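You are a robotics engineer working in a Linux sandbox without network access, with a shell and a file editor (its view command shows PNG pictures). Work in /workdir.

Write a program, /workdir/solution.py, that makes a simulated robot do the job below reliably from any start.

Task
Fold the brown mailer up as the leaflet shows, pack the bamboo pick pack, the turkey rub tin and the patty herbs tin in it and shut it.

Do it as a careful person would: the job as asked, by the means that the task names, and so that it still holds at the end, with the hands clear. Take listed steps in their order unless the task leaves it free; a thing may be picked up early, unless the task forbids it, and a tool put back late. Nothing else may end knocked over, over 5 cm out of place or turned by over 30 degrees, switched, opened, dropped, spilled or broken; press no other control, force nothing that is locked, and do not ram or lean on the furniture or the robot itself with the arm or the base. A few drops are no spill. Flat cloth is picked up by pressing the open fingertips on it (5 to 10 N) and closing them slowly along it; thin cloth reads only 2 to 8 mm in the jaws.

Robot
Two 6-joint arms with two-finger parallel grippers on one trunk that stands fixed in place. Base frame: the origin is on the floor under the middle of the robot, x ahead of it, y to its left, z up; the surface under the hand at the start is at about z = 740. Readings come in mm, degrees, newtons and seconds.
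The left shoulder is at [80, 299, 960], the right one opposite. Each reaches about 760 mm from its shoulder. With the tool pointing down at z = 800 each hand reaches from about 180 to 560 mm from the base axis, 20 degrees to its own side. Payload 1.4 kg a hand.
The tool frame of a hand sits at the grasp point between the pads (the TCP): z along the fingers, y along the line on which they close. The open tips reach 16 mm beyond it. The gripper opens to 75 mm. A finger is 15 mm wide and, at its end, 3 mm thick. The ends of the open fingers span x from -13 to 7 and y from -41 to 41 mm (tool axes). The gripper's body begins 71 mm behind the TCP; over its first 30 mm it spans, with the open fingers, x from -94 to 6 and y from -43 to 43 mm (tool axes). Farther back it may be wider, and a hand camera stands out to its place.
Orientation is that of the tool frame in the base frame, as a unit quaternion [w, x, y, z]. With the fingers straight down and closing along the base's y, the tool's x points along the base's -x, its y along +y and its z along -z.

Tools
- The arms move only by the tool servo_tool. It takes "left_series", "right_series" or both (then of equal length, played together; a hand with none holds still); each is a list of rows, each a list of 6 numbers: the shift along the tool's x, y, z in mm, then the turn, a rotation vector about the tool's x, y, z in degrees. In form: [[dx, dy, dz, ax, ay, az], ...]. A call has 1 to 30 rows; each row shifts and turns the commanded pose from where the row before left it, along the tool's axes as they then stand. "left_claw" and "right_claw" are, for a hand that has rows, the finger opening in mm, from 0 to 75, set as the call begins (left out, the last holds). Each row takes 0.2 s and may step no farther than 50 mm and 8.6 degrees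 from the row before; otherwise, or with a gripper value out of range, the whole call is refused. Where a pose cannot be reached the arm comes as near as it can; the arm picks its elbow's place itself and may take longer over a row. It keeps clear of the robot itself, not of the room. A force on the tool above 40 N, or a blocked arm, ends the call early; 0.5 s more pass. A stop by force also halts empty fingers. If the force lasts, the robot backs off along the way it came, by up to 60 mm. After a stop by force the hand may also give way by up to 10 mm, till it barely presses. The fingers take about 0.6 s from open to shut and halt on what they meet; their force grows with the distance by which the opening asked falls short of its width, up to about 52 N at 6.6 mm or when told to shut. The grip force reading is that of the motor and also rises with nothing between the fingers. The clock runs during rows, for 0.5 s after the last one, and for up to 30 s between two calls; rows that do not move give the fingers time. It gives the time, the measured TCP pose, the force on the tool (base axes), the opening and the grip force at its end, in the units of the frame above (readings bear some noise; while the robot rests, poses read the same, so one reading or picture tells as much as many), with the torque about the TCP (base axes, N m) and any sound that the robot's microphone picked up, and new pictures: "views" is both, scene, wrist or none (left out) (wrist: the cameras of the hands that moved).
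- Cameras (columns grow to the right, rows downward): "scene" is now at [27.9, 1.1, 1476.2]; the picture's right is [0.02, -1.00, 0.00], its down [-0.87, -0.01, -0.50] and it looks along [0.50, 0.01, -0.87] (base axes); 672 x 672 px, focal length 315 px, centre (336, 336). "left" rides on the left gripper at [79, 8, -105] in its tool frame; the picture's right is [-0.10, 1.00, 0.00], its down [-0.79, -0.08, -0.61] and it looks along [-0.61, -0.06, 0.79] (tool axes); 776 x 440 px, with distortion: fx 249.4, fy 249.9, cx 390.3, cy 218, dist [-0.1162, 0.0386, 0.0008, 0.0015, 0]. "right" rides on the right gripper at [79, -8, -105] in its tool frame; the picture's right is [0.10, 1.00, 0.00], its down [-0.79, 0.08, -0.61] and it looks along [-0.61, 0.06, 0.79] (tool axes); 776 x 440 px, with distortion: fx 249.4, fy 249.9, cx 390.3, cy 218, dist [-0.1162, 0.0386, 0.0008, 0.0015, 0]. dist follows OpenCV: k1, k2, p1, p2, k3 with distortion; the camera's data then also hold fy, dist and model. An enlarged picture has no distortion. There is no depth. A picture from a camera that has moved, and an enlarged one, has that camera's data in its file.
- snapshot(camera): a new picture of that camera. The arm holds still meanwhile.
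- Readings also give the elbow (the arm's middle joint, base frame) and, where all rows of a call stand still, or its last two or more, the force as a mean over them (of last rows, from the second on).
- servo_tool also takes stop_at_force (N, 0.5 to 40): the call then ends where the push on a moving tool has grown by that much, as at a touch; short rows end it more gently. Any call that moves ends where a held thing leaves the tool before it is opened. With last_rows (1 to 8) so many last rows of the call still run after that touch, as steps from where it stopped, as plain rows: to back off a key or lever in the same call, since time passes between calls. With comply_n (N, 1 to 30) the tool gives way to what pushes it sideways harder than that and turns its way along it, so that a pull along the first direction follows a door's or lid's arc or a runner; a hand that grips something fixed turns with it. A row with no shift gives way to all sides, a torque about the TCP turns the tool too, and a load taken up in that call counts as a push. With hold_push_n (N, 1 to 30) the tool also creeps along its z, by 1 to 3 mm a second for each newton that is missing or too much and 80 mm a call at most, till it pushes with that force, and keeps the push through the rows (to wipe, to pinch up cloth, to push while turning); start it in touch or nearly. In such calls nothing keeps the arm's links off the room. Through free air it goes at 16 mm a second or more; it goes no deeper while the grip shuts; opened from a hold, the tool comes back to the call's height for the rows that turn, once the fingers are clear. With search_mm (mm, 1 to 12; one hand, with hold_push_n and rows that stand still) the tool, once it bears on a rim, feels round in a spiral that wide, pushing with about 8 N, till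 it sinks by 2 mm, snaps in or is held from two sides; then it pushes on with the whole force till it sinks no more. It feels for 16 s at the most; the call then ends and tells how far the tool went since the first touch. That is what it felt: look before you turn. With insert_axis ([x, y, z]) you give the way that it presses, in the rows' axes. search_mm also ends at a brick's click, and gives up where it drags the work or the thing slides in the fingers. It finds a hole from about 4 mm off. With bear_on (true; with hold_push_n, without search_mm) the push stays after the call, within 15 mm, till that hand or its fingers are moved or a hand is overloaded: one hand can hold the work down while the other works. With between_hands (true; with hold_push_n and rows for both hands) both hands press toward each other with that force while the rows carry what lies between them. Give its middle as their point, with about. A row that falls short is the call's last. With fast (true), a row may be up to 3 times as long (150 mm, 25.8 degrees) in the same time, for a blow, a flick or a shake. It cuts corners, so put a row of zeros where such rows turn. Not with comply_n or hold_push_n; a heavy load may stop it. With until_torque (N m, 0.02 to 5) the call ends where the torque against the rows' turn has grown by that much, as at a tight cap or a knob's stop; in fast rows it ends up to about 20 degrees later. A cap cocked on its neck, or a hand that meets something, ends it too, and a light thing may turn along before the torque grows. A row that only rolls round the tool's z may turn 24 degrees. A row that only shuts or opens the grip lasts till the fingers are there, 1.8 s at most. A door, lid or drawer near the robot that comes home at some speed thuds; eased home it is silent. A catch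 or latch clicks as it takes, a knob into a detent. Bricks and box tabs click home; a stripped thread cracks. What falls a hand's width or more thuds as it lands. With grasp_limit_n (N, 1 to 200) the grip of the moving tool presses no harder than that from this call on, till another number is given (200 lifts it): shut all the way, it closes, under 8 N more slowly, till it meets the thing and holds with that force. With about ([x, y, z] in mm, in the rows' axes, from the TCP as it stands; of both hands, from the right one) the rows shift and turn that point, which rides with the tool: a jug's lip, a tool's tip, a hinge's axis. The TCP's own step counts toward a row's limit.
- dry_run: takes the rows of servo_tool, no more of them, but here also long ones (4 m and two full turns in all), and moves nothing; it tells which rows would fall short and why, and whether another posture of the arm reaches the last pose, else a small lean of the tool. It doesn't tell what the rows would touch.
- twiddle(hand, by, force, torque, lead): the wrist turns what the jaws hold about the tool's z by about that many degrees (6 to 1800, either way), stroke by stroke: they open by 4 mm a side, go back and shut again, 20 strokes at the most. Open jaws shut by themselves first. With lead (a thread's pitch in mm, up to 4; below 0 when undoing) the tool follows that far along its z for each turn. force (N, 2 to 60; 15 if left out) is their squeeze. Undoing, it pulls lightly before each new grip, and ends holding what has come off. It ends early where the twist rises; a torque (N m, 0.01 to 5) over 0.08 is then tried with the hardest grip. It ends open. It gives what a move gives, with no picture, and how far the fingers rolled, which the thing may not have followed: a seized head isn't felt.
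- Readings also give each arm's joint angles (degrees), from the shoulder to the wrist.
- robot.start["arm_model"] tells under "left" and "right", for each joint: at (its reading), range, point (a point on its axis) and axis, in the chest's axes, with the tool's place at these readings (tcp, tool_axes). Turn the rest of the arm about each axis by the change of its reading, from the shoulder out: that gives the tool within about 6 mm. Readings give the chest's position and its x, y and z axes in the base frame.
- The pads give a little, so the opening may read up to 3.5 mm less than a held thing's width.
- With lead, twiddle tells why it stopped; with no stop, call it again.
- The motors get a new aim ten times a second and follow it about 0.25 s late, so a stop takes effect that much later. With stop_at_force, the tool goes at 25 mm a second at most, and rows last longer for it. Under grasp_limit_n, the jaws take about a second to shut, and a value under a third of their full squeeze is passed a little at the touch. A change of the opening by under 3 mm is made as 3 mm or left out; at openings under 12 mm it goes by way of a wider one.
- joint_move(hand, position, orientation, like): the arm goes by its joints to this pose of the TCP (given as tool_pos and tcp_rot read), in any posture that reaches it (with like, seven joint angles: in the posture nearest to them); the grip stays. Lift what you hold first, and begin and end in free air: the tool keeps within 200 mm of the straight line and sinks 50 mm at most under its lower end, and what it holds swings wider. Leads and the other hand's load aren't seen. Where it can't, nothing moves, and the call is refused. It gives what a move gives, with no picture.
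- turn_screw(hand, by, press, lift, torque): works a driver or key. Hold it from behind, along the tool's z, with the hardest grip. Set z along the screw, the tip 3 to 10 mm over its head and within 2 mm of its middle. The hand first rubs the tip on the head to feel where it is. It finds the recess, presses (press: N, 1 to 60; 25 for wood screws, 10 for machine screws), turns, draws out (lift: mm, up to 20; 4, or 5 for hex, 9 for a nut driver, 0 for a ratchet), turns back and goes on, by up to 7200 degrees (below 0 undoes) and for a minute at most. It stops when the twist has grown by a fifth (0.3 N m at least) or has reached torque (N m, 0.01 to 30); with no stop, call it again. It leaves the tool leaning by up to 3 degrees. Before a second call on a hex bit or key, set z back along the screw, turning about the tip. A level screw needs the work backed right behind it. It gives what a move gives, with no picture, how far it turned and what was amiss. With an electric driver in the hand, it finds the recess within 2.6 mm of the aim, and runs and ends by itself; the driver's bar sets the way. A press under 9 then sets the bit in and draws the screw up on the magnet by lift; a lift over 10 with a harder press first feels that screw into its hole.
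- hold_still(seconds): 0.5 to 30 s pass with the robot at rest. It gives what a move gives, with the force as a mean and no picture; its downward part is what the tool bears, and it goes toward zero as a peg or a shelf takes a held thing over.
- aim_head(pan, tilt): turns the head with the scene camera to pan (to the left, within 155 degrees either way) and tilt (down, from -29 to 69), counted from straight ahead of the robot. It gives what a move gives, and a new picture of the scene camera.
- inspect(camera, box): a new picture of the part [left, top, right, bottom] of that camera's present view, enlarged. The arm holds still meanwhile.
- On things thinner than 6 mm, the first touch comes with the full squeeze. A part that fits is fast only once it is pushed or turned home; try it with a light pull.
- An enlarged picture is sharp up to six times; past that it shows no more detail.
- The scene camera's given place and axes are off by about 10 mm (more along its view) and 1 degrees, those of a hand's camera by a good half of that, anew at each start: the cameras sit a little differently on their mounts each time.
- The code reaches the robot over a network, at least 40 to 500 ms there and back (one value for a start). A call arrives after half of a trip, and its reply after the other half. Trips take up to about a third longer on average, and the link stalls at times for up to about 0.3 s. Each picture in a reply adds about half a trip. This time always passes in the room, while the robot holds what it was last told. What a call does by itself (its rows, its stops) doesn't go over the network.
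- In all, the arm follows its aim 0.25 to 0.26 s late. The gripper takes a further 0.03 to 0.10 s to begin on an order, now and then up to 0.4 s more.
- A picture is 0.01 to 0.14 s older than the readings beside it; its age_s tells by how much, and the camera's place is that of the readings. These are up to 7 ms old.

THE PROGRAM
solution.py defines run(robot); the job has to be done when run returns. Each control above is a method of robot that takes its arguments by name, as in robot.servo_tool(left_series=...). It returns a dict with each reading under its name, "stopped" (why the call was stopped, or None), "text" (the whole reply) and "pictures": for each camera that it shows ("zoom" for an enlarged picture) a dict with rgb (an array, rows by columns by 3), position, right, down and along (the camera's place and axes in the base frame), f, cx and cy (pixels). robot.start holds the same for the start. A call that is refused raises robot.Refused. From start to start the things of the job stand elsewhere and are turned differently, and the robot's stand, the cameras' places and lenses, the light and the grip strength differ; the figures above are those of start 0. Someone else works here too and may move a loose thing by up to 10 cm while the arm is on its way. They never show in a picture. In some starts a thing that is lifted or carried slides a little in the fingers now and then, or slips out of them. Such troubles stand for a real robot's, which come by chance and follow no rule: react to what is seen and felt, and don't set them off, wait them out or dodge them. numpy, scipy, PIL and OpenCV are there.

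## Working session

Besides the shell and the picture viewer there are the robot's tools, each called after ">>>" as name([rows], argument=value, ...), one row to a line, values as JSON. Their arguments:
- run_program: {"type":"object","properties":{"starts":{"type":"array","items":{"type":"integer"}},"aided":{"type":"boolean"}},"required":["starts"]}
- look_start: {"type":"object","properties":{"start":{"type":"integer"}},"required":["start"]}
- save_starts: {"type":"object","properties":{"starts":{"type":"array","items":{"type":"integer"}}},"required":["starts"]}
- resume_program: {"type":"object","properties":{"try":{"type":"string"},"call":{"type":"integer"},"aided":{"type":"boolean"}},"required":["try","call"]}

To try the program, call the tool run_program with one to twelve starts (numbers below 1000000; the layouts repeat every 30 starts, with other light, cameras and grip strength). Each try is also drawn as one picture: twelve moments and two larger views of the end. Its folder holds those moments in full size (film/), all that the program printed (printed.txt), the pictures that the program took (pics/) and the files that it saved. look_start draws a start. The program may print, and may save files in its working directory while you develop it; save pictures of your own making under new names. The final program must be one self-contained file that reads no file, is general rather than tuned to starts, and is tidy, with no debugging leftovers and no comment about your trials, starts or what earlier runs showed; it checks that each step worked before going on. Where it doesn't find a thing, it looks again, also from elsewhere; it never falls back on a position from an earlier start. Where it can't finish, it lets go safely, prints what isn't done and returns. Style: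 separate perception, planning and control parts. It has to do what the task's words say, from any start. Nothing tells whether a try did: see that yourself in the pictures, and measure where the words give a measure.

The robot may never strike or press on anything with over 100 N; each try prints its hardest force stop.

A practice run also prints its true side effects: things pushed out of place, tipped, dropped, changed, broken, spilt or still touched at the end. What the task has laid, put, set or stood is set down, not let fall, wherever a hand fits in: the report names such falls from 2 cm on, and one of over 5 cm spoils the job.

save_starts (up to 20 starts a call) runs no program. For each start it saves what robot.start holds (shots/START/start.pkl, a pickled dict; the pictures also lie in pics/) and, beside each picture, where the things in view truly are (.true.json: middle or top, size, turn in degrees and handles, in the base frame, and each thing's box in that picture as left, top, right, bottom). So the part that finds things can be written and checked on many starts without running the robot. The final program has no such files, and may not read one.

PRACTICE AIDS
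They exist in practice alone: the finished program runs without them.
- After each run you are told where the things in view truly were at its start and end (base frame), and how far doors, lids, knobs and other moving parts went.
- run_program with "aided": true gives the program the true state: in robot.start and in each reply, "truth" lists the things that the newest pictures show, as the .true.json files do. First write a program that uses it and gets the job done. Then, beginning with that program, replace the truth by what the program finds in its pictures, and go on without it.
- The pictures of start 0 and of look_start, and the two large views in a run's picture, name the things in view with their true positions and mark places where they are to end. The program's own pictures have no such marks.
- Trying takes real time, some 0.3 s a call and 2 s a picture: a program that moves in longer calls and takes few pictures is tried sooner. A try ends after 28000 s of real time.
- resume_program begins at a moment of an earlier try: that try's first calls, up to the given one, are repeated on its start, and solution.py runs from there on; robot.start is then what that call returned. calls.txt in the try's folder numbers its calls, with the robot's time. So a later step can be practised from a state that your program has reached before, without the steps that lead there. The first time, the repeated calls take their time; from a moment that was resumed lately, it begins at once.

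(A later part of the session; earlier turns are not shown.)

```bash
cd /workdir; cat src/40_plan.py src/50_control.py
```

```text
# ======================================================================================
# Planning: hand poses
# ======================================================================================

class Aim:
    """A true tool pose to go to, and the force with which a point of the tool is to push there."""

    def __init__(self, tool, force=(0, 0, 0), point=TIP):
        self.tool, self.force, self.point = tool, np.array(force, float), np.array(point, float)


def hand_turn(heading, lean, roll=0.0):
    """Fingers leaning from straight down toward a heading.  At roll 0 the camera trails, at 90 it is on their right."""
    return rot_z(heading) @ rot_y(-lean) @ rot_z(roll) @ POINTING_DOWN


def tool_at(place, rotation, point=TIP):
    """The tool pose that puts a point of the tool at this place."""
    return pose(np.asarray(place, float) - rotation @ np.asarray(point, float), rotation)


def outward(hand):
    return 1 if hand == "left" else -1


def parked(hand):
    return tool_at([270, outward(hand) * 400, 950], hand_turn(0, 0))


def calibration_poses(hand, place):
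    """Varied poses from which the hand camera sees much of the blank."""
    side = outward(hand)
    middle = carry(place, [0, 40, 0])
    middle[0] = np.clip(middle[0], 400, 480)
    settings = [(-30, 70, 110, 20, 10, 10), (-20, 60, 80, 45, 40, -60), (40, -20, 100, 45, 20, 50),
                (0, 100, 80, 80, 35, 85), (-60, -30, 90, 20, 25, -75), (50, 40, 120, 10, 35, 0),
                (-10, -50, 80, 60, 10, -20)]
    return [tool_at(middle + [dx, side * dy, height], hand_turn(-side * heading, lean, side * roll))
            for dx, dy, height, heading, lean, roll in settings]


def side_of(hand):
    """The side of the mailer's x on which a hand works."""
    return -outward(hand)


def attitude(mailer, hand, inward, back, spin):
    """Fingers leaning toward the mailer's middle and toward its back.  Spin 0: camera outward, 90: to the front."""
    side = side_of(hand)
    return (rot_z(yaw_of(mailer.place)) @ rot_y(side * inward) @ rot_x(back) @ rot_z(90 + side * (90 - spin))
            @ POINTING_DOWN)


def beside(mailer, hand):
    """Where a hand waits between two jobs on its side of the mailer."""
    return tool_at(mailer.point("floor", side_of(hand) * 265, -30, 135), attitude(mailer, hand, 25, 12, 45))


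def backed_off(tool, distance):
    return shifted(tool, -distance * tool[:3, 2])


def leading_corner(rotation, opening, direction):
    """The point of the fingertips that comes first in a direction (tool frame)."""
    corners = np.array([[x, side * (opening / 2 + 3), TIP[2]] for x in (-7, 6) for side in (-1, 1)])
    lead = corners @ rotation.T @ unit(direction)
    weights = np.exp(lead - lead.max())
    return weights @ corners / weights.sum()


def touch(place, rotation, direction, force=(0, 0, 0), opening=0):
    """The fingertips touching a place as they come along a direction."""
    corner = leading_corner(rotation, opening, direction)
    return Aim(tool_at(place, rotation, corner), force, corner)


def grip(mailer, panel, spot, heading, face, force=(0, 0, 0)):
    """The fingertips on both faces of a panel, pointing along a heading of the flat blank; tool y is its z * face."""
    z, y = mailer.direction(panel, cos(heading), sin(heading), 0), mailer.direction(panel, 0, 0, face)
    return Aim(tool_at(mailer.point(panel, *spot, CARD / 2), np.c_[np.cross(y, z), y, z]), force)


def between(table, key):
    """A row of a table, interpolated at a value of its first column."""
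    table = np.array(table, float)
    return [np.interp(key, table[:, 0], column) for column in table.T[1:]]


# ======================================================================================
# Planning: the folds
# ======================================================================================

DOWN = np.array([0.0, 0.0, -1.0])


class Pry:
    """Lifting a flap that lies flat, by the friction of one open finger on its cut edge."""

    OPENING = 30.0

    def __init__(self, mailer, hand, crease, panel, edge, back):
        self.mailer, self.crease, self.panel = mailer, crease, panel
        self.side = side_of(hand)
        self.edge = np.array([self.side * edge[0], edge[1], 1.0])
        self.radius = edge[0] - abs(PANELS[crease].pivot[0])
        self.rotation = attitude(mailer, hand, 14, back, 90)
        self.corner = np.array([6.0 if back > 3 else 0.0, -self.side * self.OPENING / 2, TIP[2] + 1])

    def aim(self, angle, offset, press=0.0, lift=0.0):
        """The finger at an offset (inward, backward, up) from the edge, pressing on it and lifting it."""
        state = self.mailer.folded({self.crease: angle})
        place = state.point(self.panel, *(self.edge + np.array(offset) * [-self.side, 1, 1]))
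        return Aim(tool_at(place, self.rotation, self.corner),
                   state.direction(self.panel, -self.side * press, 0, lift), self.corner)

    def offset_of(self, tool, angle=0.0):
        frame = self.mailer.folded({self.crease: angle}).frame(self.panel)
        return (carry(inverse(frame) @ tool, self.corner) - self.edge) * [-self.side, 1, 1]


def wing_grip(mailer, back, wing, heading, push=0.0, weight=0.0, lid=None, depth=26):
    """The left hand on the left wing, with the back wall at an angle."""
    state = mailer.folded({"back": back, "lid": np.clip(back / 4, 0, 5) if lid is None else lid, "wing-": wing})
    return grip(state, "wing-", (depth - 141.8, 182), heading, -1, state.direction("lid", 0, 0, push) + weight * DOWN)


def back_press(mailer, back, force=0.0, gap=0.0):
    """The right hand's shut fingers on the outside of the back wall, which already leans over the floor."""
    state = mailer.folded({"back": back})
    normal = state.direction("back", 0, 0, 1)
    return touch(state.point("back", 45, 106, -gap), attitude(mailer, "right", 25, -8, 0), normal,
                 force * unit(normal + 1.5 * DOWN))


def front_grip(mailer, tilt, front, weight=0.0):
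    """The right hand on the front wall of the rocked mailer; its weight bears on the front crease."""
    state = mailer.rocked(tilt).folded({"front": front})
    aim = grip(state, "front", (25, -93), 112, -1)
    return Aim(aim.tool, weight * DOWN, carry(inverse(aim.tool), state.point("floor", 30, -HALF_DEPTH, 0)))


def wall_grip(mailer, hand, force=(0, 0, 0)):
    """A hand on its own half of the upright front wall, leaning out of the other hand's way."""
    side = side_of(hand)
    return grip(mailer, "front", (side * 54, -93), 90 + side * 30, -side, force)


def heeling(mailer, hand, tilt, weight):
    """The hand on the front wall heels the mailer over and so folds the far side's crease against the table."""
    side = side_of(other(hand))
    state = mailer.heeled(side, tilt)
    tool = wall_grip(state, hand).tool
    return Aim(tool, weight * DOWN, carry(inverse(tool), state.point("outer" + SIDES[side], side * 155, 0, 0)))


class Sweep:
    """Folding a panel with the shut fingers on its outer face.

    `leanings` holds the hand's attitude for a few angles of the crease, `torques` what the crease takes (N mm).
    """

    def __init__(self, mailer, hand, crease, spot, leanings, torques, weight=0.0):
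        self.mailer, self.hand, self.crease, self.weight = mailer, hand, crease, weight
        self.spot = np.array([side_of(hand) * spot[0], spot[1]])
        self.leanings, self.torques = leanings, torques
        self.start = mailer.angles[crease]
        panel = PANELS[crease]
        self.radius = np.linalg.norm(np.cross(panel.axis, [*self.spot, CARD / 2] - panel.pivot))

    def aim(self, angle, force=0.0, gap=0.0):
        state = self.mailer.folded({self.crease: angle})
        normal = state.direction(self.crease, 0, 0, 1)
        rotation = attitude(self.mailer, self.hand, *between(self.leanings, angle))
        return touch(state.point(self.crease, *self.spot, -gap), rotation, normal,
                     force * normal + min(force, self.weight) * DOWN)

    def force(self, angle):
        """A crease that has been folded before gives easily up to the angle of that fold."""
        share = np.clip((angle - self.start) / (11 + 0.8 * max(self.start, 0)), 0, 1)
        return share * between(self.torques, angle)[0] / self.radius

    def lag(self, angle, tool):
        """By how many degrees the fingers are short of an angle."""
        aim, normal = self.aim(angle), self.mailer.folded({self.crease: angle}).direction(self.crease, 0, 0, 1)
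        return np.degrees((carry(aim.tool, aim.point) - carry(tool, aim.point)) @ normal / self.radius)


def front_sweep(mailer):
    return Sweep(mailer, "right", "front", (45, -109), [(50, 28, 38, -15), (100, 33, 20, -10), (150, 35, 5, 0)],
                 [(132, 280), (145, 420)])


def ear_sweep(mailer, hand, wall):
    if wall == "front":
        spot, leanings = (139, -79), [(-15, 15, 36, 0), (45, 33, 25, 45), (100, 40, 12, 80), (170, 28, 0, 90)]
    else:
        spot, leanings = (139, 74), [(15, 54, -8, 100), (40, 54, 0, 100), (60, 54, 16, 95), (80, 46, 24, 60),
                                     (100, 38, 22, 20), (120, 32, 16, -10), (160, 28, 22, -10)]
    return Sweep(mailer, hand, f"{wall}_ear{SIDES[side_of(hand)]}", spot, leanings, [(0, 90)], 1.0 * (wall == 'back'))


def ear_grip(mailer, hand, force=0.0):
    """The fingers on both faces of a back ear, by which the back wall is pulled upright."""
    side = side_of(hand)
    ear = "back_ear" + SIDES[side]
    tool = grip(mailer, ear, (side * 127, 92), -90 - side * 38, side).tool
    return Aim(tool, force * unit(mailer.direction("back", 0, -1, 1)))


class Roll:
    """Raising a side wall, rolling its inner wall over the ears, and pinching the two together."""

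    OPENING = 75.0
    REACH = 22.0

    def __init__(self, mailer, hand):
        self.mailer, self.hand, self.side = mailer, hand, side_of(hand)
        self.outer, self.rim, self.inner = (kind + SIDES[self.side] for kind in ("outer", "rim", "inner"))
        self.far_finger = np.array([0.0, self.side * (self.OPENING / 2 + 1.5), TIP[2]])

    def state(self, raised, rolled=0.0):
        return self.mailer.folded({self.outer: raised, self.rim: rolled / 2, self.inner: rolled / 2})

    def raising(self, angle, force=0.0, gap=0.0):
        """The shut fingers under the end of the inner wall."""
        state, slope = self.state(angle), max(angle, 62.0)
        along = self.mailer.direction("floor", self.side * cos(slope), 0, sin(slope))
        normal = self.mailer.direction("floor", -self.side * sin(slope), 0, cos(slope))
        place = state.point(self.inner, self.side * 230.2, 0, 0) - self.REACH * along - gap * normal
        push = state.direction(self.inner, -self.side * np.tan(np.radians(max(slope - angle - 20, 0))), 0, 1)
        return touch(place, attitude(self.mailer, self.hand, *between([(45, 40, 10), (90, 25, 22)], angle), 90), normal,
                     force * push)

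    def rolling(self, angle, force):
        """The far one of the open fingers on the inner wall, with the outer wall upright."""
        state = self.state(90, angle)
        rotation = attitude(self.mailer, self.hand, *between([(45, 10), (90, 0)], angle), 28, 90)
        return Aim(tool_at(state.point(self.inner, self.side * 208, 0, -1), rotation, self.far_finger),
                   force * state.direction(self.inner, 0, 0, 1), self.far_finger)

    def straddling(self, height, force=0.0, out=0.0):
        """The fingers on both sides of the double wall."""
        self.state(90, 150)
        place = self.mailer.point("floor", self.side * (95 + out), 0, height)
        return Aim(tool_at(place, attitude(self.mailer, self.hand, 0, 28, 90)), force * DOWN)


# ======================================================================================
# Control
# ======================================================================================

class Rig:
    """The robot: moves the hands to true poses and takes pictures."""

    def __init__(self, robot):
        self.robot = robot
        self.reply = start = robot.start
        self.arms, self.sent, self.goal, self.joints, self.trim, self.leads = {}, {}, {}, {}, {}, {}
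        for hand in HANDS:
            seat = inverse(read_pose(start, hand)) @ camera_pose(start["pictures"][hand])
            self.arms[hand] = ArmModel(start["arm_model"][hand], np.array(start["chest position"]), seat)
            self._start_from_reading(hand)
        self.scene_seat = np.eye(4)

    # -- readings --

    def read_joints(self, hand):
        arm, rounded = self.arms[hand], read_joints(self.reply, hand)
        exact = arm.solve(read_pose(self.reply, hand), rounded, arm.as_read)
        return rounded if exact is None else exact

    def tool(self, hand):
        return self.arms[hand].truly(self.read_joints(hand))

    def point(self, hand, point=TIP):
        return carry(self.tool(hand), point)

    def opening(self, hand):
        return self.reply[hand + "_grip_width"]

    def force(self, hand):
        return np.array(self.reply[hand + "_ft_force"])

    def push(self, hand, point=TIP):
        """The force with which a point of the tool pushes, from how far the soft joints trail their aims."""
        joints = self.read_joints(hand)
        per_newton = np.stack([self.arms[hand].yield_to(joints, axis, point) for axis in np.eye(3)], 1)
        return np.linalg.lstsq(per_newton, self.leads[hand][0] - joints, rcond=None)[0]

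    def strongest(self, hand, direction, point, lag=95.0):
        """The force in a direction up to which the hand doesn't trail its aim so far as to count as blocked."""
        arm, joints = self.arms[hand], self.joints[hand]
        step = difference(arm.as_read(joints + arm.yield_to(joints, 10 * direction, point)), arm.as_read(joints))
        return 10 * lag / np.linalg.norm(step[:3])

    def view(self, camera, box=None):
        if box is None:
            picture = self.robot.snapshot(camera=camera)["pictures"][camera]
        else:
            picture = self.robot.inspect(camera=camera, box=[int(value) for value in box])["pictures"]["zoom"]
        return self.view_of(picture, camera)

    def view_of(self, picture, camera):
        if camera == "scene":
            return View(picture, camera_pose(picture) @ self.scene_seat, camera)
        return View(picture, self.tool(camera) @ self.arms[camera].seat(), camera, self.read_joints(camera))

    # -- moves --

    def _start_from_reading(self, hand):
        self.sent[hand] = read_pose(self.reply, hand)
        self.joints[hand] = self.read_joints(hand)
        self.goal[hand] = Aim(self.tool(hand))
        self.trim[hand] = np.zeros(6)
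        self.leads[hand] = self.joints[hand], np.zeros(6)

    def models_changed(self):
        for hand in HANDS:
            goal = self.goal[hand]
            self.goal[hand] = Aim(self.arms[hand].truly(self.joints[hand]), goal.force, goal.point)

    def _with_lead(self, hand, joints):
        """The pose to send for a joint aim: each joint is led a little, to get over its friction."""
        last, lead = self.leads[hand]
        lead = np.clip(lead + 0.5 * (joints - last), -FRICTION_LEAD, FRICTION_LEAD)
        self.leads[hand] = joints, lead
        return self.arms[hand].as_read(joints + lead)

    def _rows(self, aims):
        """Rows that take each hand through its list of joint aims; steps that are too long are split."""
        rows = {hand: [] for hand in aims}
        for index in range(max(len(series) for series in aims.values())):
            starts = dict(self.sent)
            ends = {hand: self._with_lead(hand, series[min(index, len(series) - 1)]) for hand, series in aims.items()}
            steps = np.array([difference(ends[hand], starts[hand]) for hand in aims])
            count = int(max(np.linalg.norm(steps[:, :3], axis=1).max() / 49,
                            np.linalg.norm(steps[:, 3:], axis=1).max() / 8.5)) + 1
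            for hand in aims:
                for share in np.arange(1, count + 1) / count:
                    target = blend(starts[hand], ends[hand], share)
                    step = inverse(self.sent[hand]) @ target
                    rows[hand].append([float(value) for value in (*step[:3, 3], *turn_vector(step))])
                    self.sent[hand] = target
        return rows

    def _play(self, aims, claws=None, **options):
        """Sends the hands through their joint aims.  False if it was cut short."""
        rows = self._rows(aims)
        options.update({hand + "_claw": float(claw) for hand, claw in (claws or {}).items()})
        for first in range(0, max(map(len, rows.values())), 30):
            self.reply = self.robot.servo_tool(**options, **{hand + "_series": rows[hand][first:first + 30] for hand in rows})
            if self.reply["stopped"] or any("out of reach" in key for key in self.reply):
                self.reply = self.robot.hold_still(seconds=0.5)
                for hand in aims:
                    self._start_from_reading(hand)
                return False
        return True

    def _joint_aim(self, hand, joints, aim):
        return joints + self.arms[hand].yield_to(joints, aim.force, aim.point) + self.trim[hand]

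    def _row_count(self, hand, a, b, speed):
        step = difference(b.tool, a.tool)
        travel = np.linalg.norm(carry(b.tool, b.point) - carry(a.tool, b.point)) + 3 * np.linalg.norm(b.force - a.force)
        return int(np.ceil(max(travel / (0.2 * speed), np.linalg.norm(step[:3]) / 40, np.linalg.norm(step[3:]) / 7, 1)))

    def follow(self, paths, speed=120, claws=None, wait=0, **options):
        """Moves hands along straight lines through their aims; several hands pass theirs at the same time."""
        paths = {hand: [aim if isinstance(aim, Aim) else Aim(aim) for aim in path] for hand, path in paths.items()}
        series = {hand: [] for hand in paths}
        last = {hand: self.goal[hand] for hand in paths}
        joints = {hand: self.joints[hand] for hand in paths}
        for index in range(max(len(path) for path in paths.values())):
            ends = {hand: path[min(index, len(path) - 1)] for hand, path in paths.items()}
            count = max(self._row_count(hand, last[hand], ends[hand], speed) for hand in paths)
            for hand, end in ends.items():
                centre = pose(end.point)
                for share in np.arange(1, count + 1) / count:
                    tool = blend(last[hand].tool @ centre, end.tool @ centre, share) @ inverse(centre)
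                    joints[hand] = self.arms[hand].solve(tool, joints[hand])
                    if joints[hand] is None or self.arms[hand].margin(joints[hand]) < 0:
                        raise Trouble(f"the {hand} hand can't reach {np.round(tool[:3, 3])}")
                    force = last[hand].force + share * (end.force - last[hand].force)
                    series[hand].append(self._joint_aim(hand, joints[hand], Aim(tool, force, end.point)))
            last = ends
        self.goal.update(last)
        self.joints.update(joints)
        return self._play({hand: rows + rows[-1:] * wait for hand, rows in series.items()}, claws, **options)

    def line(self, hand, *aims, claw=None, **options):
        return self.follow({hand: aims}, claws=None if claw is None else {hand: claw}, **options)

    def swing(self, goals, claws=None):
        """Moves hands through free air by their joints."""
        series = {}
        for hand, goal in goals.items():
            arm, start = self.arms[hand], self.joints[hand]
            end = arm.solve(goal, ready_joints(hand))
            if end is None or arm.margin(end) < 0:
                raise Trouble(f"the {hand} hand can't reach {np.round(goal[:3, 3])}")
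            probes = [arm.as_read(start + share * (end - start)) for share in np.linspace(0, 1, 11)]
            steps = np.array([difference(b, a) for a, b in zip(probes, probes[1:])])
            count = int(np.ceil(10 * max(np.linalg.norm(steps[:, :3], axis=1).max() / 40,
                                         np.linalg.norm(steps[:, 3:], axis=1).max() / 7.5, 0.1)))
            series[hand] = [start + share * (end - start) for share in np.arange(1, count + 1) / count]
            self.goal[hand], self.joints[hand], self.trim[hand] = Aim(goal), end, np.zeros(6)
        return self._play(series, claws)

    def settle(self, *hands, within=1.0, tries=3):
        """Trims away what friction has left between free hands and their goals."""
        for _ in range(tries):
            off = [hand for hand in hands
                   if np.linalg.norm(carry(self.tool(hand), TIP) - carry(self.goal[hand].tool, TIP)) > within]
            if not off:
                return
            for hand in off:
                self.trim[hand] += np.clip(0.7 * (self.joints[hand] - self.read_joints(hand)), -1.5, 1.5)
            self.follow({hand: [self.goal[hand]] for hand in off})


def ready_joints(hand):
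    return np.array([20.0, 25.0, 105.0, 30.0, 90.0, 0.0])
```

```bash
cd /workdir; cat src/60_job.py dev/steps.py dev/old/s047.py dev/harness.py
```

```text
# ======================================================================================
# The job
# ======================================================================================

def other(hand):
    return "right" if hand == "left" else "left"


class Job:
    def __init__(self, robot):
        self.rig = Rig(robot)
        self.calibration = Calibration(self.rig.arms)
        self.mailer = None
        self.holder = None

    def park(self, *hands):
        self.rig.swing({hand: parked(hand) for hand in hands})

    def stand_by(self, hand):
        self.rig.swing({hand: beside(self.mailer, hand)})

    def find_mailer(self):
        place = find_blank(self.rig.view("scene"))
        if place is None:
            raise Trouble("the flat mailer was not found")
        self.mailer = Mailer(place)

    def calibrate(self):
        rig = self.rig
        self.calibration.blank_lies_at(self.mailer.place)
        for hand in HANDS:
            for goal in calibration_poses(hand, self.mailer.place):
                try:
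                    rig.swing({hand: goal}, claws={hand: 75})
                except Trouble:
                    continue
                view = rig.view(hand)
                self.calibration.add_fingertips(view, rig.opening(hand))
                sighting = fit_blank(view, self.mailer.place)
                if sighting is not None:
                    self.calibration.add_sighting(view, sighting)
            self.park(hand)
        self.mailer = Mailer(self.calibration.solve())
        rig.models_changed()

    # -- holding the mailer down while the other hand works --

    def hold(self, hand, panel, spot, leaning, force=18.0):
        rig, rotation = self.rig, attitude(self.mailer, hand, *leaning)
        place = self.mailer.point(panel, side_of(hand) * spot[0], spot[1], CARD)
        above = touch(place, rotation, DOWN)
        rig.swing({hand: shifted(backed_off(above.tool, 70), [0, 0, 15])}, claws={hand: 0})
        rig.line(hand, shifted(above.tool, [0, 0, 15]), shifted(above.tool, [0, 0, -3]), speed=90)
        force = min(force, rig.strongest(hand, DOWN, above.point))
        self.holder = hand
        self.work(hand, Aim(rig.tool(hand), force * DOWN, above.point), speed=90)
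        self.note("hold", hand)

    def stop_holding(self):
        hand, self.holder = self.holder, None
        tool = self.rig.tool(hand)
        self.rig.line(hand, tool, shifted(tool, [0, 0, 15]), shifted(backed_off(tool, 70), [0, 0, 15]), speed=150)

    def work(self, hand, *aims, claw=None, **options):
        """Moves a hand through aims, while the holder takes a share of its push."""
        paths = {hand: [aim if isinstance(aim, Aim) else Aim(aim) for aim in aims]}
        if self.holder == other(hand):
            held = self.rig.goal[self.holder]
            paths[self.holder] = [Aim(held.tool, [*(-0.55 * aim.force[:2]), held.force[2]], held.point)
                                  for aim in paths[hand]]
        if not self.rig.follow(paths, claws=None if claw is None else {hand: claw}, **options):
            raise Trouble(f"the {hand} hand was stopped")

    def pry(self, hand, pry, press, lift, angle):
        rig = self.rig
        rig.swing({hand: backed_off(pry.aim(0, (-9, 0, 15)).tool, 30)}, claws={hand: pry.OPENING})
        self.work(hand, pry.aim(0, (-9, 0, 6)), speed=90)
        rig.settle(hand, within=2)
        self.work(hand, pry.aim(0, (-8, 0, -3)), pry.aim(0, (3, 0, -3)), speed=40)
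        rig.trim[hand][:] = 0
        offset = pry.offset_of(rig.tool(hand))
        self.note("touched", hand, offset)
        self.work(hand, pry.aim(0, offset + [0.3 * press, 0, -0.6], press, -3), speed=60)
        offset = pry.offset_of(rig.tool(hand))
        self.note("engaged", hand, offset)
        self.work(hand, *[pry.aim(step, offset, press, lift * min(step / 12, 1))
                          for step in np.linspace(0, angle, 7)[1:]], speed=70)
        self.note("pried", hand, pry.offset_of(rig.tool(hand), angle) - offset)
        self.work(hand, pry.aim(0.7 * angle, offset, 0.6 * press), pry.aim(0.6 * angle, (-15, offset[1], 0)), speed=90)

    def sweep(self, sweep, end, rest):
        """Folds a crease to `end` and lets it come back to about `rest`."""
        rig, hand, start = self.rig, sweep.hand, sweep.start
        ready = sweep.aim(start, gap=16)
        rig.swing({hand: backed_off(ready.tool, 50)}, claws={hand: 0})
        self.work(hand, ready, sweep.aim(start, gap=2), speed=90)
        angles = np.linspace(start, end, int((end - start) / 12) + 2)[1:]
        self.work(hand, *[sweep.aim(angle, sweep.force(angle)) for angle in angles], speed=80)
        force = sweep.force(end)
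        for _ in range(3):
            lag = sweep.lag(end, rig.tool(hand))
            self.note("swept", hand, f"lag {lag:.0f}")
            if lag < 3:
                break
            force += min(lag, 15) * 0.13
            self.work(hand, sweep.aim(end, force), speed=80)
        self.look(hand)
        shares = np.linspace(1, 0, 6)[1:]
        clear = sweep.aim(rest, gap=12)
        self.work(hand, *[sweep.aim(rest + share * (end - rest), 0.6 * share * force) for share in shares], clear,
                  backed_off(clear.tool, 70), speed=120)
        self.mailer = self.mailer.folded({sweep.crease: rest})
        self.stand_by(hand)


from harness import *
def front_wall(job):
    rig=job.rig
    p=job.mailer.place; tilt=np.degrees(np.arcsin(-p[2,1])); log('tilt',tilt)
    flat=job.mailer.rocked(-tilt); G=front_grip(flat,tilt,40-tilt); h='right'; job.gripped='front'
    rig.swing({h:backed_off(G.tool,60)},claws={h:60}); job.work(h,G,speed=80); job.note('at',h); truth(job)
    job.work(h,G,claw=0,grasp_limit_n=30,wait=4); job.note('grip',h); truth(job)
    if not MOCK and not 1<rig.opening(h)<4: raise Trouble('front grip')
    T=rig.tool('left'); job.work('left',T,claw=30,wait=2); job.work('left',shifted(T,job.mailer.direction('wing-',-50,0,0)),speed=150); job.park('left')
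    flat=flat.moved(on_table(420,0,-90)); job.work(h,front_grip(flat,tilt,40-tilt))
    job.work(h,front_grip(flat,tilt/2,50-tilt/2,2),front_grip(flat,0,58,3.5),front_grip(flat,0,80,3.5),front_grip(flat,0,105,3.5),speed=70); job.note('105',h); truth(job)
    job.work(h,front_grip(flat,0,80,2),front_grip(flat,0,58,0.5),speed=90); T=rig.tool(h); job.work(h,T,claw=30,wait=2); job.work(h,backed_off(T,70),speed=150)
    job.mailer=flat.folded({'front':55,'wing-':15}); job.look(); job.gripped=0
    job.hold('left','floor',(70,20),(25,10,0))
    job.sweep(front_sweep(job.mailer),148,80); job.stop_holding(); job.look()
def take_front(job,g):
    rig=job.rig; G=wall_grip(job.mailer,g); job.gripped='front'
    rig.swing({g:shifted(backed_off(G.tool,70),[0,0,10])},claws={g:45}); job.work(g,G,speed=90); rig.settle(g,within=2); job.note('at',g)
    job.work(g,G,claw=0,grasp_limit_n=200,wait=3); job.note('grip',g,rig.reply[g+'_finger_force'])
def bear(job,g,front,force=10):
    job.mailer=job.mailer.folded({'front':front}); job.work(g,wall_grip(job.mailer,g,force*DOWN)); job.holder=g
def to_ears(job,g):
    job.mailer=job.mailer.moved(on_table(420,0,-90-outward(g)*9)); job.work(g,wall_grip(job.mailer,g),speed=60); bear(job,g,80); job.look()
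def let_go(job):
    rig=job.rig; g,job.holder=job.holder,None
    job.mailer=job.mailer.folded({'front':80}); G=wall_grip(job.mailer,g); job.work(g,G); T=rig.tool(g); job.work(g,T,claw=35,wait=2); job.work(g,backed_off(T,75),speed=150); job.stand_by(g); job.gripped=0
def ears(job,h):
    for wall in ('front','back'):
        job.sweep(ear_sweep(job.mailer.folded({'back':max(job.mailer.angles['back'],76)}),h,wall),155,82); job.look()
def heel(job,g,a=45):
    job.holder=None; home=on_table(420,0,-90)
    m=job.mailer.folded({'front':78}); job.work(g,wall_grip(m,g))
    m=m.moved(on_table(415,outward(g)*40,-90-outward(g)*5)); S=SIDES[side_of(other(g))]
    job.work(g,heeling(m,g,0,0),*[heeling(m,g,v,2.6*min(v/15,1)) for v in np.linspace(0,a,5)[1:]],speed=100); job.note('heeled',g); truth(job)
    job.mailer=m.folded({'outer'+S:17}).moved(home)
    job.work(g,*[heeling(m,g,v,1.5*max(v-20,0)/25) for v in np.linspace(a,0,5)[1:]],wall_grip(job.mailer,g),speed=100)
    bear(job,g,87); job.look()
def repush(job,h,a=92):
    rig=job.rig; S=SIDES[side_of(h)]; m=job.mailer; b=m.angles['back']; G=ear_grip(m,h); job.gripped='back_ear'+S
    rig.swing({h:backed_off(G.tool,70)},claws={h:40}); job.work(h,G,speed=90); job.work(h,G,claw=0,grasp_limit_n=20,wait=4); job.note('ear',h); truth(job)
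    st=lambda v:m.folded({'back':v,'back_ear'+S:88})
    job.work(h,ear_grip(st((a+b)/2),h,1),ear_grip(st(a),h,4),speed=60); job.note('up',h); truth(job)
    job.work(h,ear_grip(st(a),h,2),claw=30,wait=3); job.work(h,ear_grip(st(a),h)); job.work(h,backed_off(rig.goal[h].tool,70),speed=150); job.mailer=st(80); job.stand_by(h); job.look(); job.gripped=0
def raise_side(job,h):
    rig=job.rig; S=SIDES[side_of(h)]
    a=job.mailer.angles['outer'+S]
    if a<8: raise Trouble('heel')
    r=Roll(job.mailer,h)
    rig.swing({h:backed_off(r.raising(a,gap=30).tool,30)},claws={h:0}); job.work(h,r.raising(a,gap=25),r.raising(a,gap=3),speed=90)
    job.work(h,*[r.raising(v,1.8*min((v-a)/20,1)) for v in np.linspace(a,90,7)[1:]],speed=80); job.note('raised',h); job.look()
def close_side(job,h):
    rig=job.rig; r=Roll(job.mailer,h)
    job.work(h,r.rolling(45,3.0),claw=75,wait=2); job.note('open',h); truth(job)
    job.work(h,*[r.rolling(v,3.6) for v in (60,75,90,105,122)],speed=60); job.note('122',h); truth(job)
    job.work(h,r.straddling(28,3),claw=40,speed=60); job.note('40',h); truth(job)
    job.work(h,r.straddling(23,3),claw=22,speed=60); job.note('22',h); truth(job)
    job.work(h,r.straddling(22,3),claw=0,grasp_limit_n=30,wait=4); job.note('pinch',h,rig.reply[h+'_finger_force']); truth(job)
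    job.work(h,r.straddling(20,8),claw=0,grasp_limit_n=200,wait=4); job.note('hard',h,rig.reply[h+'_finger_force']); job.look(h)
    job.work(h,r.straddling(22),claw=60,wait=3); truth(job)
import sys; sys.path.insert(0,'/workdir/dev')
from harness import *
def back_wall(job):
    rig=job.rig; h='left'; m=job.mailer; out=m.direction('floor',-1,0,0); W=lambda *a,**k:wing_grip(m,*a,depth=30,**k)
    path=[(15,42,12),(30,40,2),(45,35,-10),(60,28,-20),(75,20,-28),(90,10,-33),(102,3,-36)]
    job.work(h,*[W(*p,push=2.2) for p in path],W(114,0,-36,push=0.7,weight=3.5),speed=90); job.mailer=m.folded({'back':114,'wing-':0}); job.note('114',h)
    job.stop_holding(); rig.line('right',shifted(rig.tool('right'),-230*out+[0,0,30]),speed=200)
    m=m.moved(on_table(425,-50,-79)); job.work(h,W(118,-3,-36,weight=4.2),W(138,-13,-36,weight=3.3),speed=80); job.mailer=m.folded({'back':136,'wing-':-12}); job.look()
    seen=job.mailer
    rig.swing({'right':backed_off(back_press(seen,136,gap=15).tool,50)}); job.work('right',back_press(seen,136,gap=15),back_press(seen,136,gap=0),speed=90); job.note('touch','right')
    steps=[(142,6,0,-14,2),(150,9,-5,-17,0.5),(163,12,-12,-20,0)]
    rig.follow({'right':[back_press(seen,b,f) for b,f,_,_,_ in steps],'left':[W(b,w,-36,weight=g,lid=l) for b,_,l,w,g in steps]},speed=60); job.note('163','right'); job.note('163','left'); job.look()
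    rig.follow({'right':[back_press(seen,163,15)],'left':[W(163,-3,-36,push=-4,lid=-44)]},speed=60); job.note('lid','right'); job.note('lid','left'); job.look()
    rig.follow({'right':[back_press(seen,150,3),back_press(seen,132,gap=15)],'left':[W(150,-3,-36,weight=1,lid=-24),W(132,0,-36,weight=1.5,lid=-12)]},speed=90)
    rig.line('right',backed_off(rig.goal['right'].tool,70),speed=200); job.stand_by('right')
    job.work(h,W(112,3,-36,weight=1,lid=-12),W(98,10,-36,weight=.5,lid=-12)); job.look(); save(job,'over')
    job.work(h,W(80,20,-36,weight=.7,lid=-12),W(58,35,-36,weight=.7,lid=-12),speed=80); job.mailer=m.folded({'back':80,'lid':-12}).rocked(22); job.look()
@quiet
def run(robot):
    job=load(robot,39,'wing'); job.gripped='wing-'; job.holder='right'
    back_wall(job); save(job,'vee')
import sys, os, time, pickle, glob
import core
from core import *
np.set_printoptions(precision=1,suppress=True,linewidth=200)
MOCK=False
LOG=open('log.txt','a'); T0=time.time()
def log(*a): print(*a,file=LOG,flush=True)
class Wrap:
    def __init__(s,robot,n=0): s.r=robot; s.n=n; s.start=robot.start; s.Refused=robot.Refused; s.last=robot.start; s.truth={}
    def __getattr__(s,k):
        def f(**kw):
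            s.n+=1; r=getattr(s.r,k)(**kw); s.last=r
            for t in r.get('truth') or []: s.truth[t['name']]=t
            sh=[q for q in r if 'out of reach' in q]
            if sh or r.get('stopped'): log('  !!',s.n,k,r.get('stopped'),[(q[:5],str(r[q])[:150]) for q in sh])
            snd=[l for l in r['text'].split('\n') if 'sound' in l or 'click' in l or 'heard' in l]
            if snd: log('  sound',s.n,snd)
            return r
        return f
def truth(job,r=None):
    r=r or job.rig.robot.last; o=''
    for t in r.get('truth') or []:
        n=t['name']
        if n=='brown mailer': o=f"box {t['centre']} {t['yaw']:.0f} tilt {t['tilt']} "+o
        elif 'now' in t: o+=f"{''.join(w[0] for w in n.split()[2:])}={t['now']:.0f} " if abs(t['now'])>.5 else ''
    log('   T',job.rig.robot.n,o)
def status(job,h,tag='',point=TIP):
    rig=job.rig; I=inverse(job.mailer.place); p=carry(I,carry(rig.tool(h),point)); g=carry(I,carry(rig.goal[h].tool,point))
    log(job.rig.robot.n,tag,h[0],'goal',g,'at',p,'push',I[:3,:3]@rig.push(h,point),'w',rig.opening(h),f"t={rig.reply['time']:.0f} real={time.time()-T0:.0f}")
def zoom(job,half=260,at=(0,40,30)):
    rig=job.rig; v=job.scene0; c=v.pixels(carry(job.mailer.place,at)); d=np.linalg.norm(carry(job.mailer.place,at)-v.camera[:3,3]); k=half*v.focal[0]/d
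    w=rig.view('scene',[c[0]-k,c[1]-k,c[0]+k,c[1]+k]); truth(job); return w
def save(job,name):
    rb=job.rig.robot; job.rig.robot=None
    pickle.dump((rb.n,job),open(f'ck_{name}.pkl','wb')); job.rig.robot=rb; log('CHECKPOINT',name,'call',rb.n)
def load(robot,run,name):
    n,job=pickle.load(open(glob.glob(f'/workdir/runs/{run:03d}_*/ck_{name}.pkl')[0],'rb')); job.rig.robot=Wrap(robot,n)
    if not hasattr(job.rig,'leads'): job.rig.leads={h:(job.rig.joints[h],np.zeros(6)) for h in HANDS}
    if not hasattr(job,'holder'): job.holder=None
    return job
NAMES={'front wall':'front','back wall':'back','lid':'lid','tuck flap':'tuck'}
for a,b in (('front ear','front_ear'),('back ear','back_ear'),('outer wall','outer'),('wall top','rim'),('inner wall','inner'),('lid wing','wing')):
    NAMES['right '+a]=b+'+'; NAMES['left '+a]=b+'-'
PIV={'wing':(87,172.8),'front_ear':(95,-88.8),'back_ear':(95,88.8),'rim':(161.2,0),'outer':(98.2,0),'inner':(168,0),'lid':(0,119.5),'tuck':(0,229),'back':(0,56.4),'front':(0,-56.4)}
def true_mailer(things,old=None):
    """Mailer in the true base frame from a truth list."""
    ang={NAMES[t['name'][13:]]:t['now'] for t in things if 'now' in t}
    m=[t for t in things if t['name']=='brown mailer']
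    place=on_table(*m[0]['centre'][:2],m[0]['yaw']) if m else old.place
    ml=Mailer(np.eye(4),{**(old.angles if old else {}),**ang}); src=[];dst=[]
    for t in things:
        n=NAMES.get(t['name'][13:])
        if not n: continue
        k=PANELS[n].parent; ok=True
        while k!='floor': ok&=k in ang; k=PANELS[k].parent
        if ok: p=PIV[n.rstrip('+-')]; src.append(ml.point(n,p[0]*(-1 if n[-1]=='-' else 1),p[1],1.4)); dst.append(t['pivot'])
    if m: src.append((0,0,1.4)); dst.append(m[0]['centre'])
    if len(src)>=3:
        v=minimise(lambda v:np.r_[(carry(place@twist(v),src)-dst).ravel(),v[3:]*.1],np.zeros(6),5); place=place@twist(v)
    if np.degrees(np.arccos(min(place[2,2],1)))<1.2 and place[2,3]<742: place=on_table(*place[:2,3],yaw_of(place))
    ml.place=place
    return ml,ang
def fmt(a): return ' '.join(f'{k}={v:.0f}' for k,v in a.items() if abs(v)>.7)
def use_truth(job,views=('scene',),quiet=False):
    """Dev only: sets job.mailer from the truth (through the gauge job.gauge)."""
    if MOCK: return
    things={}
    for v in views:
        if v=='scene':
            c=job.scene0.pixels(carry(job.mailer.place,(0,40,60))); k=125
            job.rig.view('scene',[c[0]-k,c[1]-k,c[0]+k,c[1]+k])
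        else: job.rig.view(v)
        for t in job.rig.robot.last.get('truth') or []: things[t['name']]=t
    old=Mailer(inverse(job.gauge)@job.mailer.place,job.mailer.angles)
    ml,ang=true_mailer(list(things.values()),old); job.mailer=Mailer(job.gauge@ml.place,ml.angles); m=things.get('brown mailer',{})
    if not quiet: log('   T',job.rig.robot.n,job.mailer.place[:2,3],f'{yaw_of(job.mailer.place):.1f}',f"tilt {m.get('tilt')}" if m.get('tilt') else '',fmt(ang))
def closeup(job,h,c,half=22):
    if MOCK: return
    rig=job.rig; a=rig.arms[h]; p=carry(inverse(a.seat()),c); u=p[:2]/p[2]*249.4+[390,218]
    v=rig.view(h,[u[0]-half*1.4,u[1]-half,u[0]+half*1.4,u[1]+half]); im=v.raw.astype(float); im=np.clip((im/np.percentile(im,97))**.6*240,0,255).astype(np.uint8)
    cv2.imwrite(f'close_{rig.robot.n:03d}.png',im[...,::-1]); truth(job)
def quiet(f):
    import traceback
    def run(robot):
        try: f(robot)
        except Exception as e:
            log('EXC',[f'{os.path.basename(t.filename)}:{t.lineno}' for t in traceback.extract_tb(e.__traceback__)[1:]],repr(e))
            if MOCK: raise
    return run


def look(job,*views):
    use_truth(job,views or ('scene',))
def note(job,tag,h,*more):
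    if not MOCK:
        rig=job.rig; g=rig.goal[h]; I=job.mailer.place[:3,:3].T
        log(' ',rig.robot.n,tag,h[0],'off',I@(rig.point(h,g.point)-carry(g.tool,g.point)),'push',I@rig.push(h,g.point),'w',rig.opening(h),*more,f"t={rig.reply['time']:.0f}")
Job.look=look; Job.note=note
```

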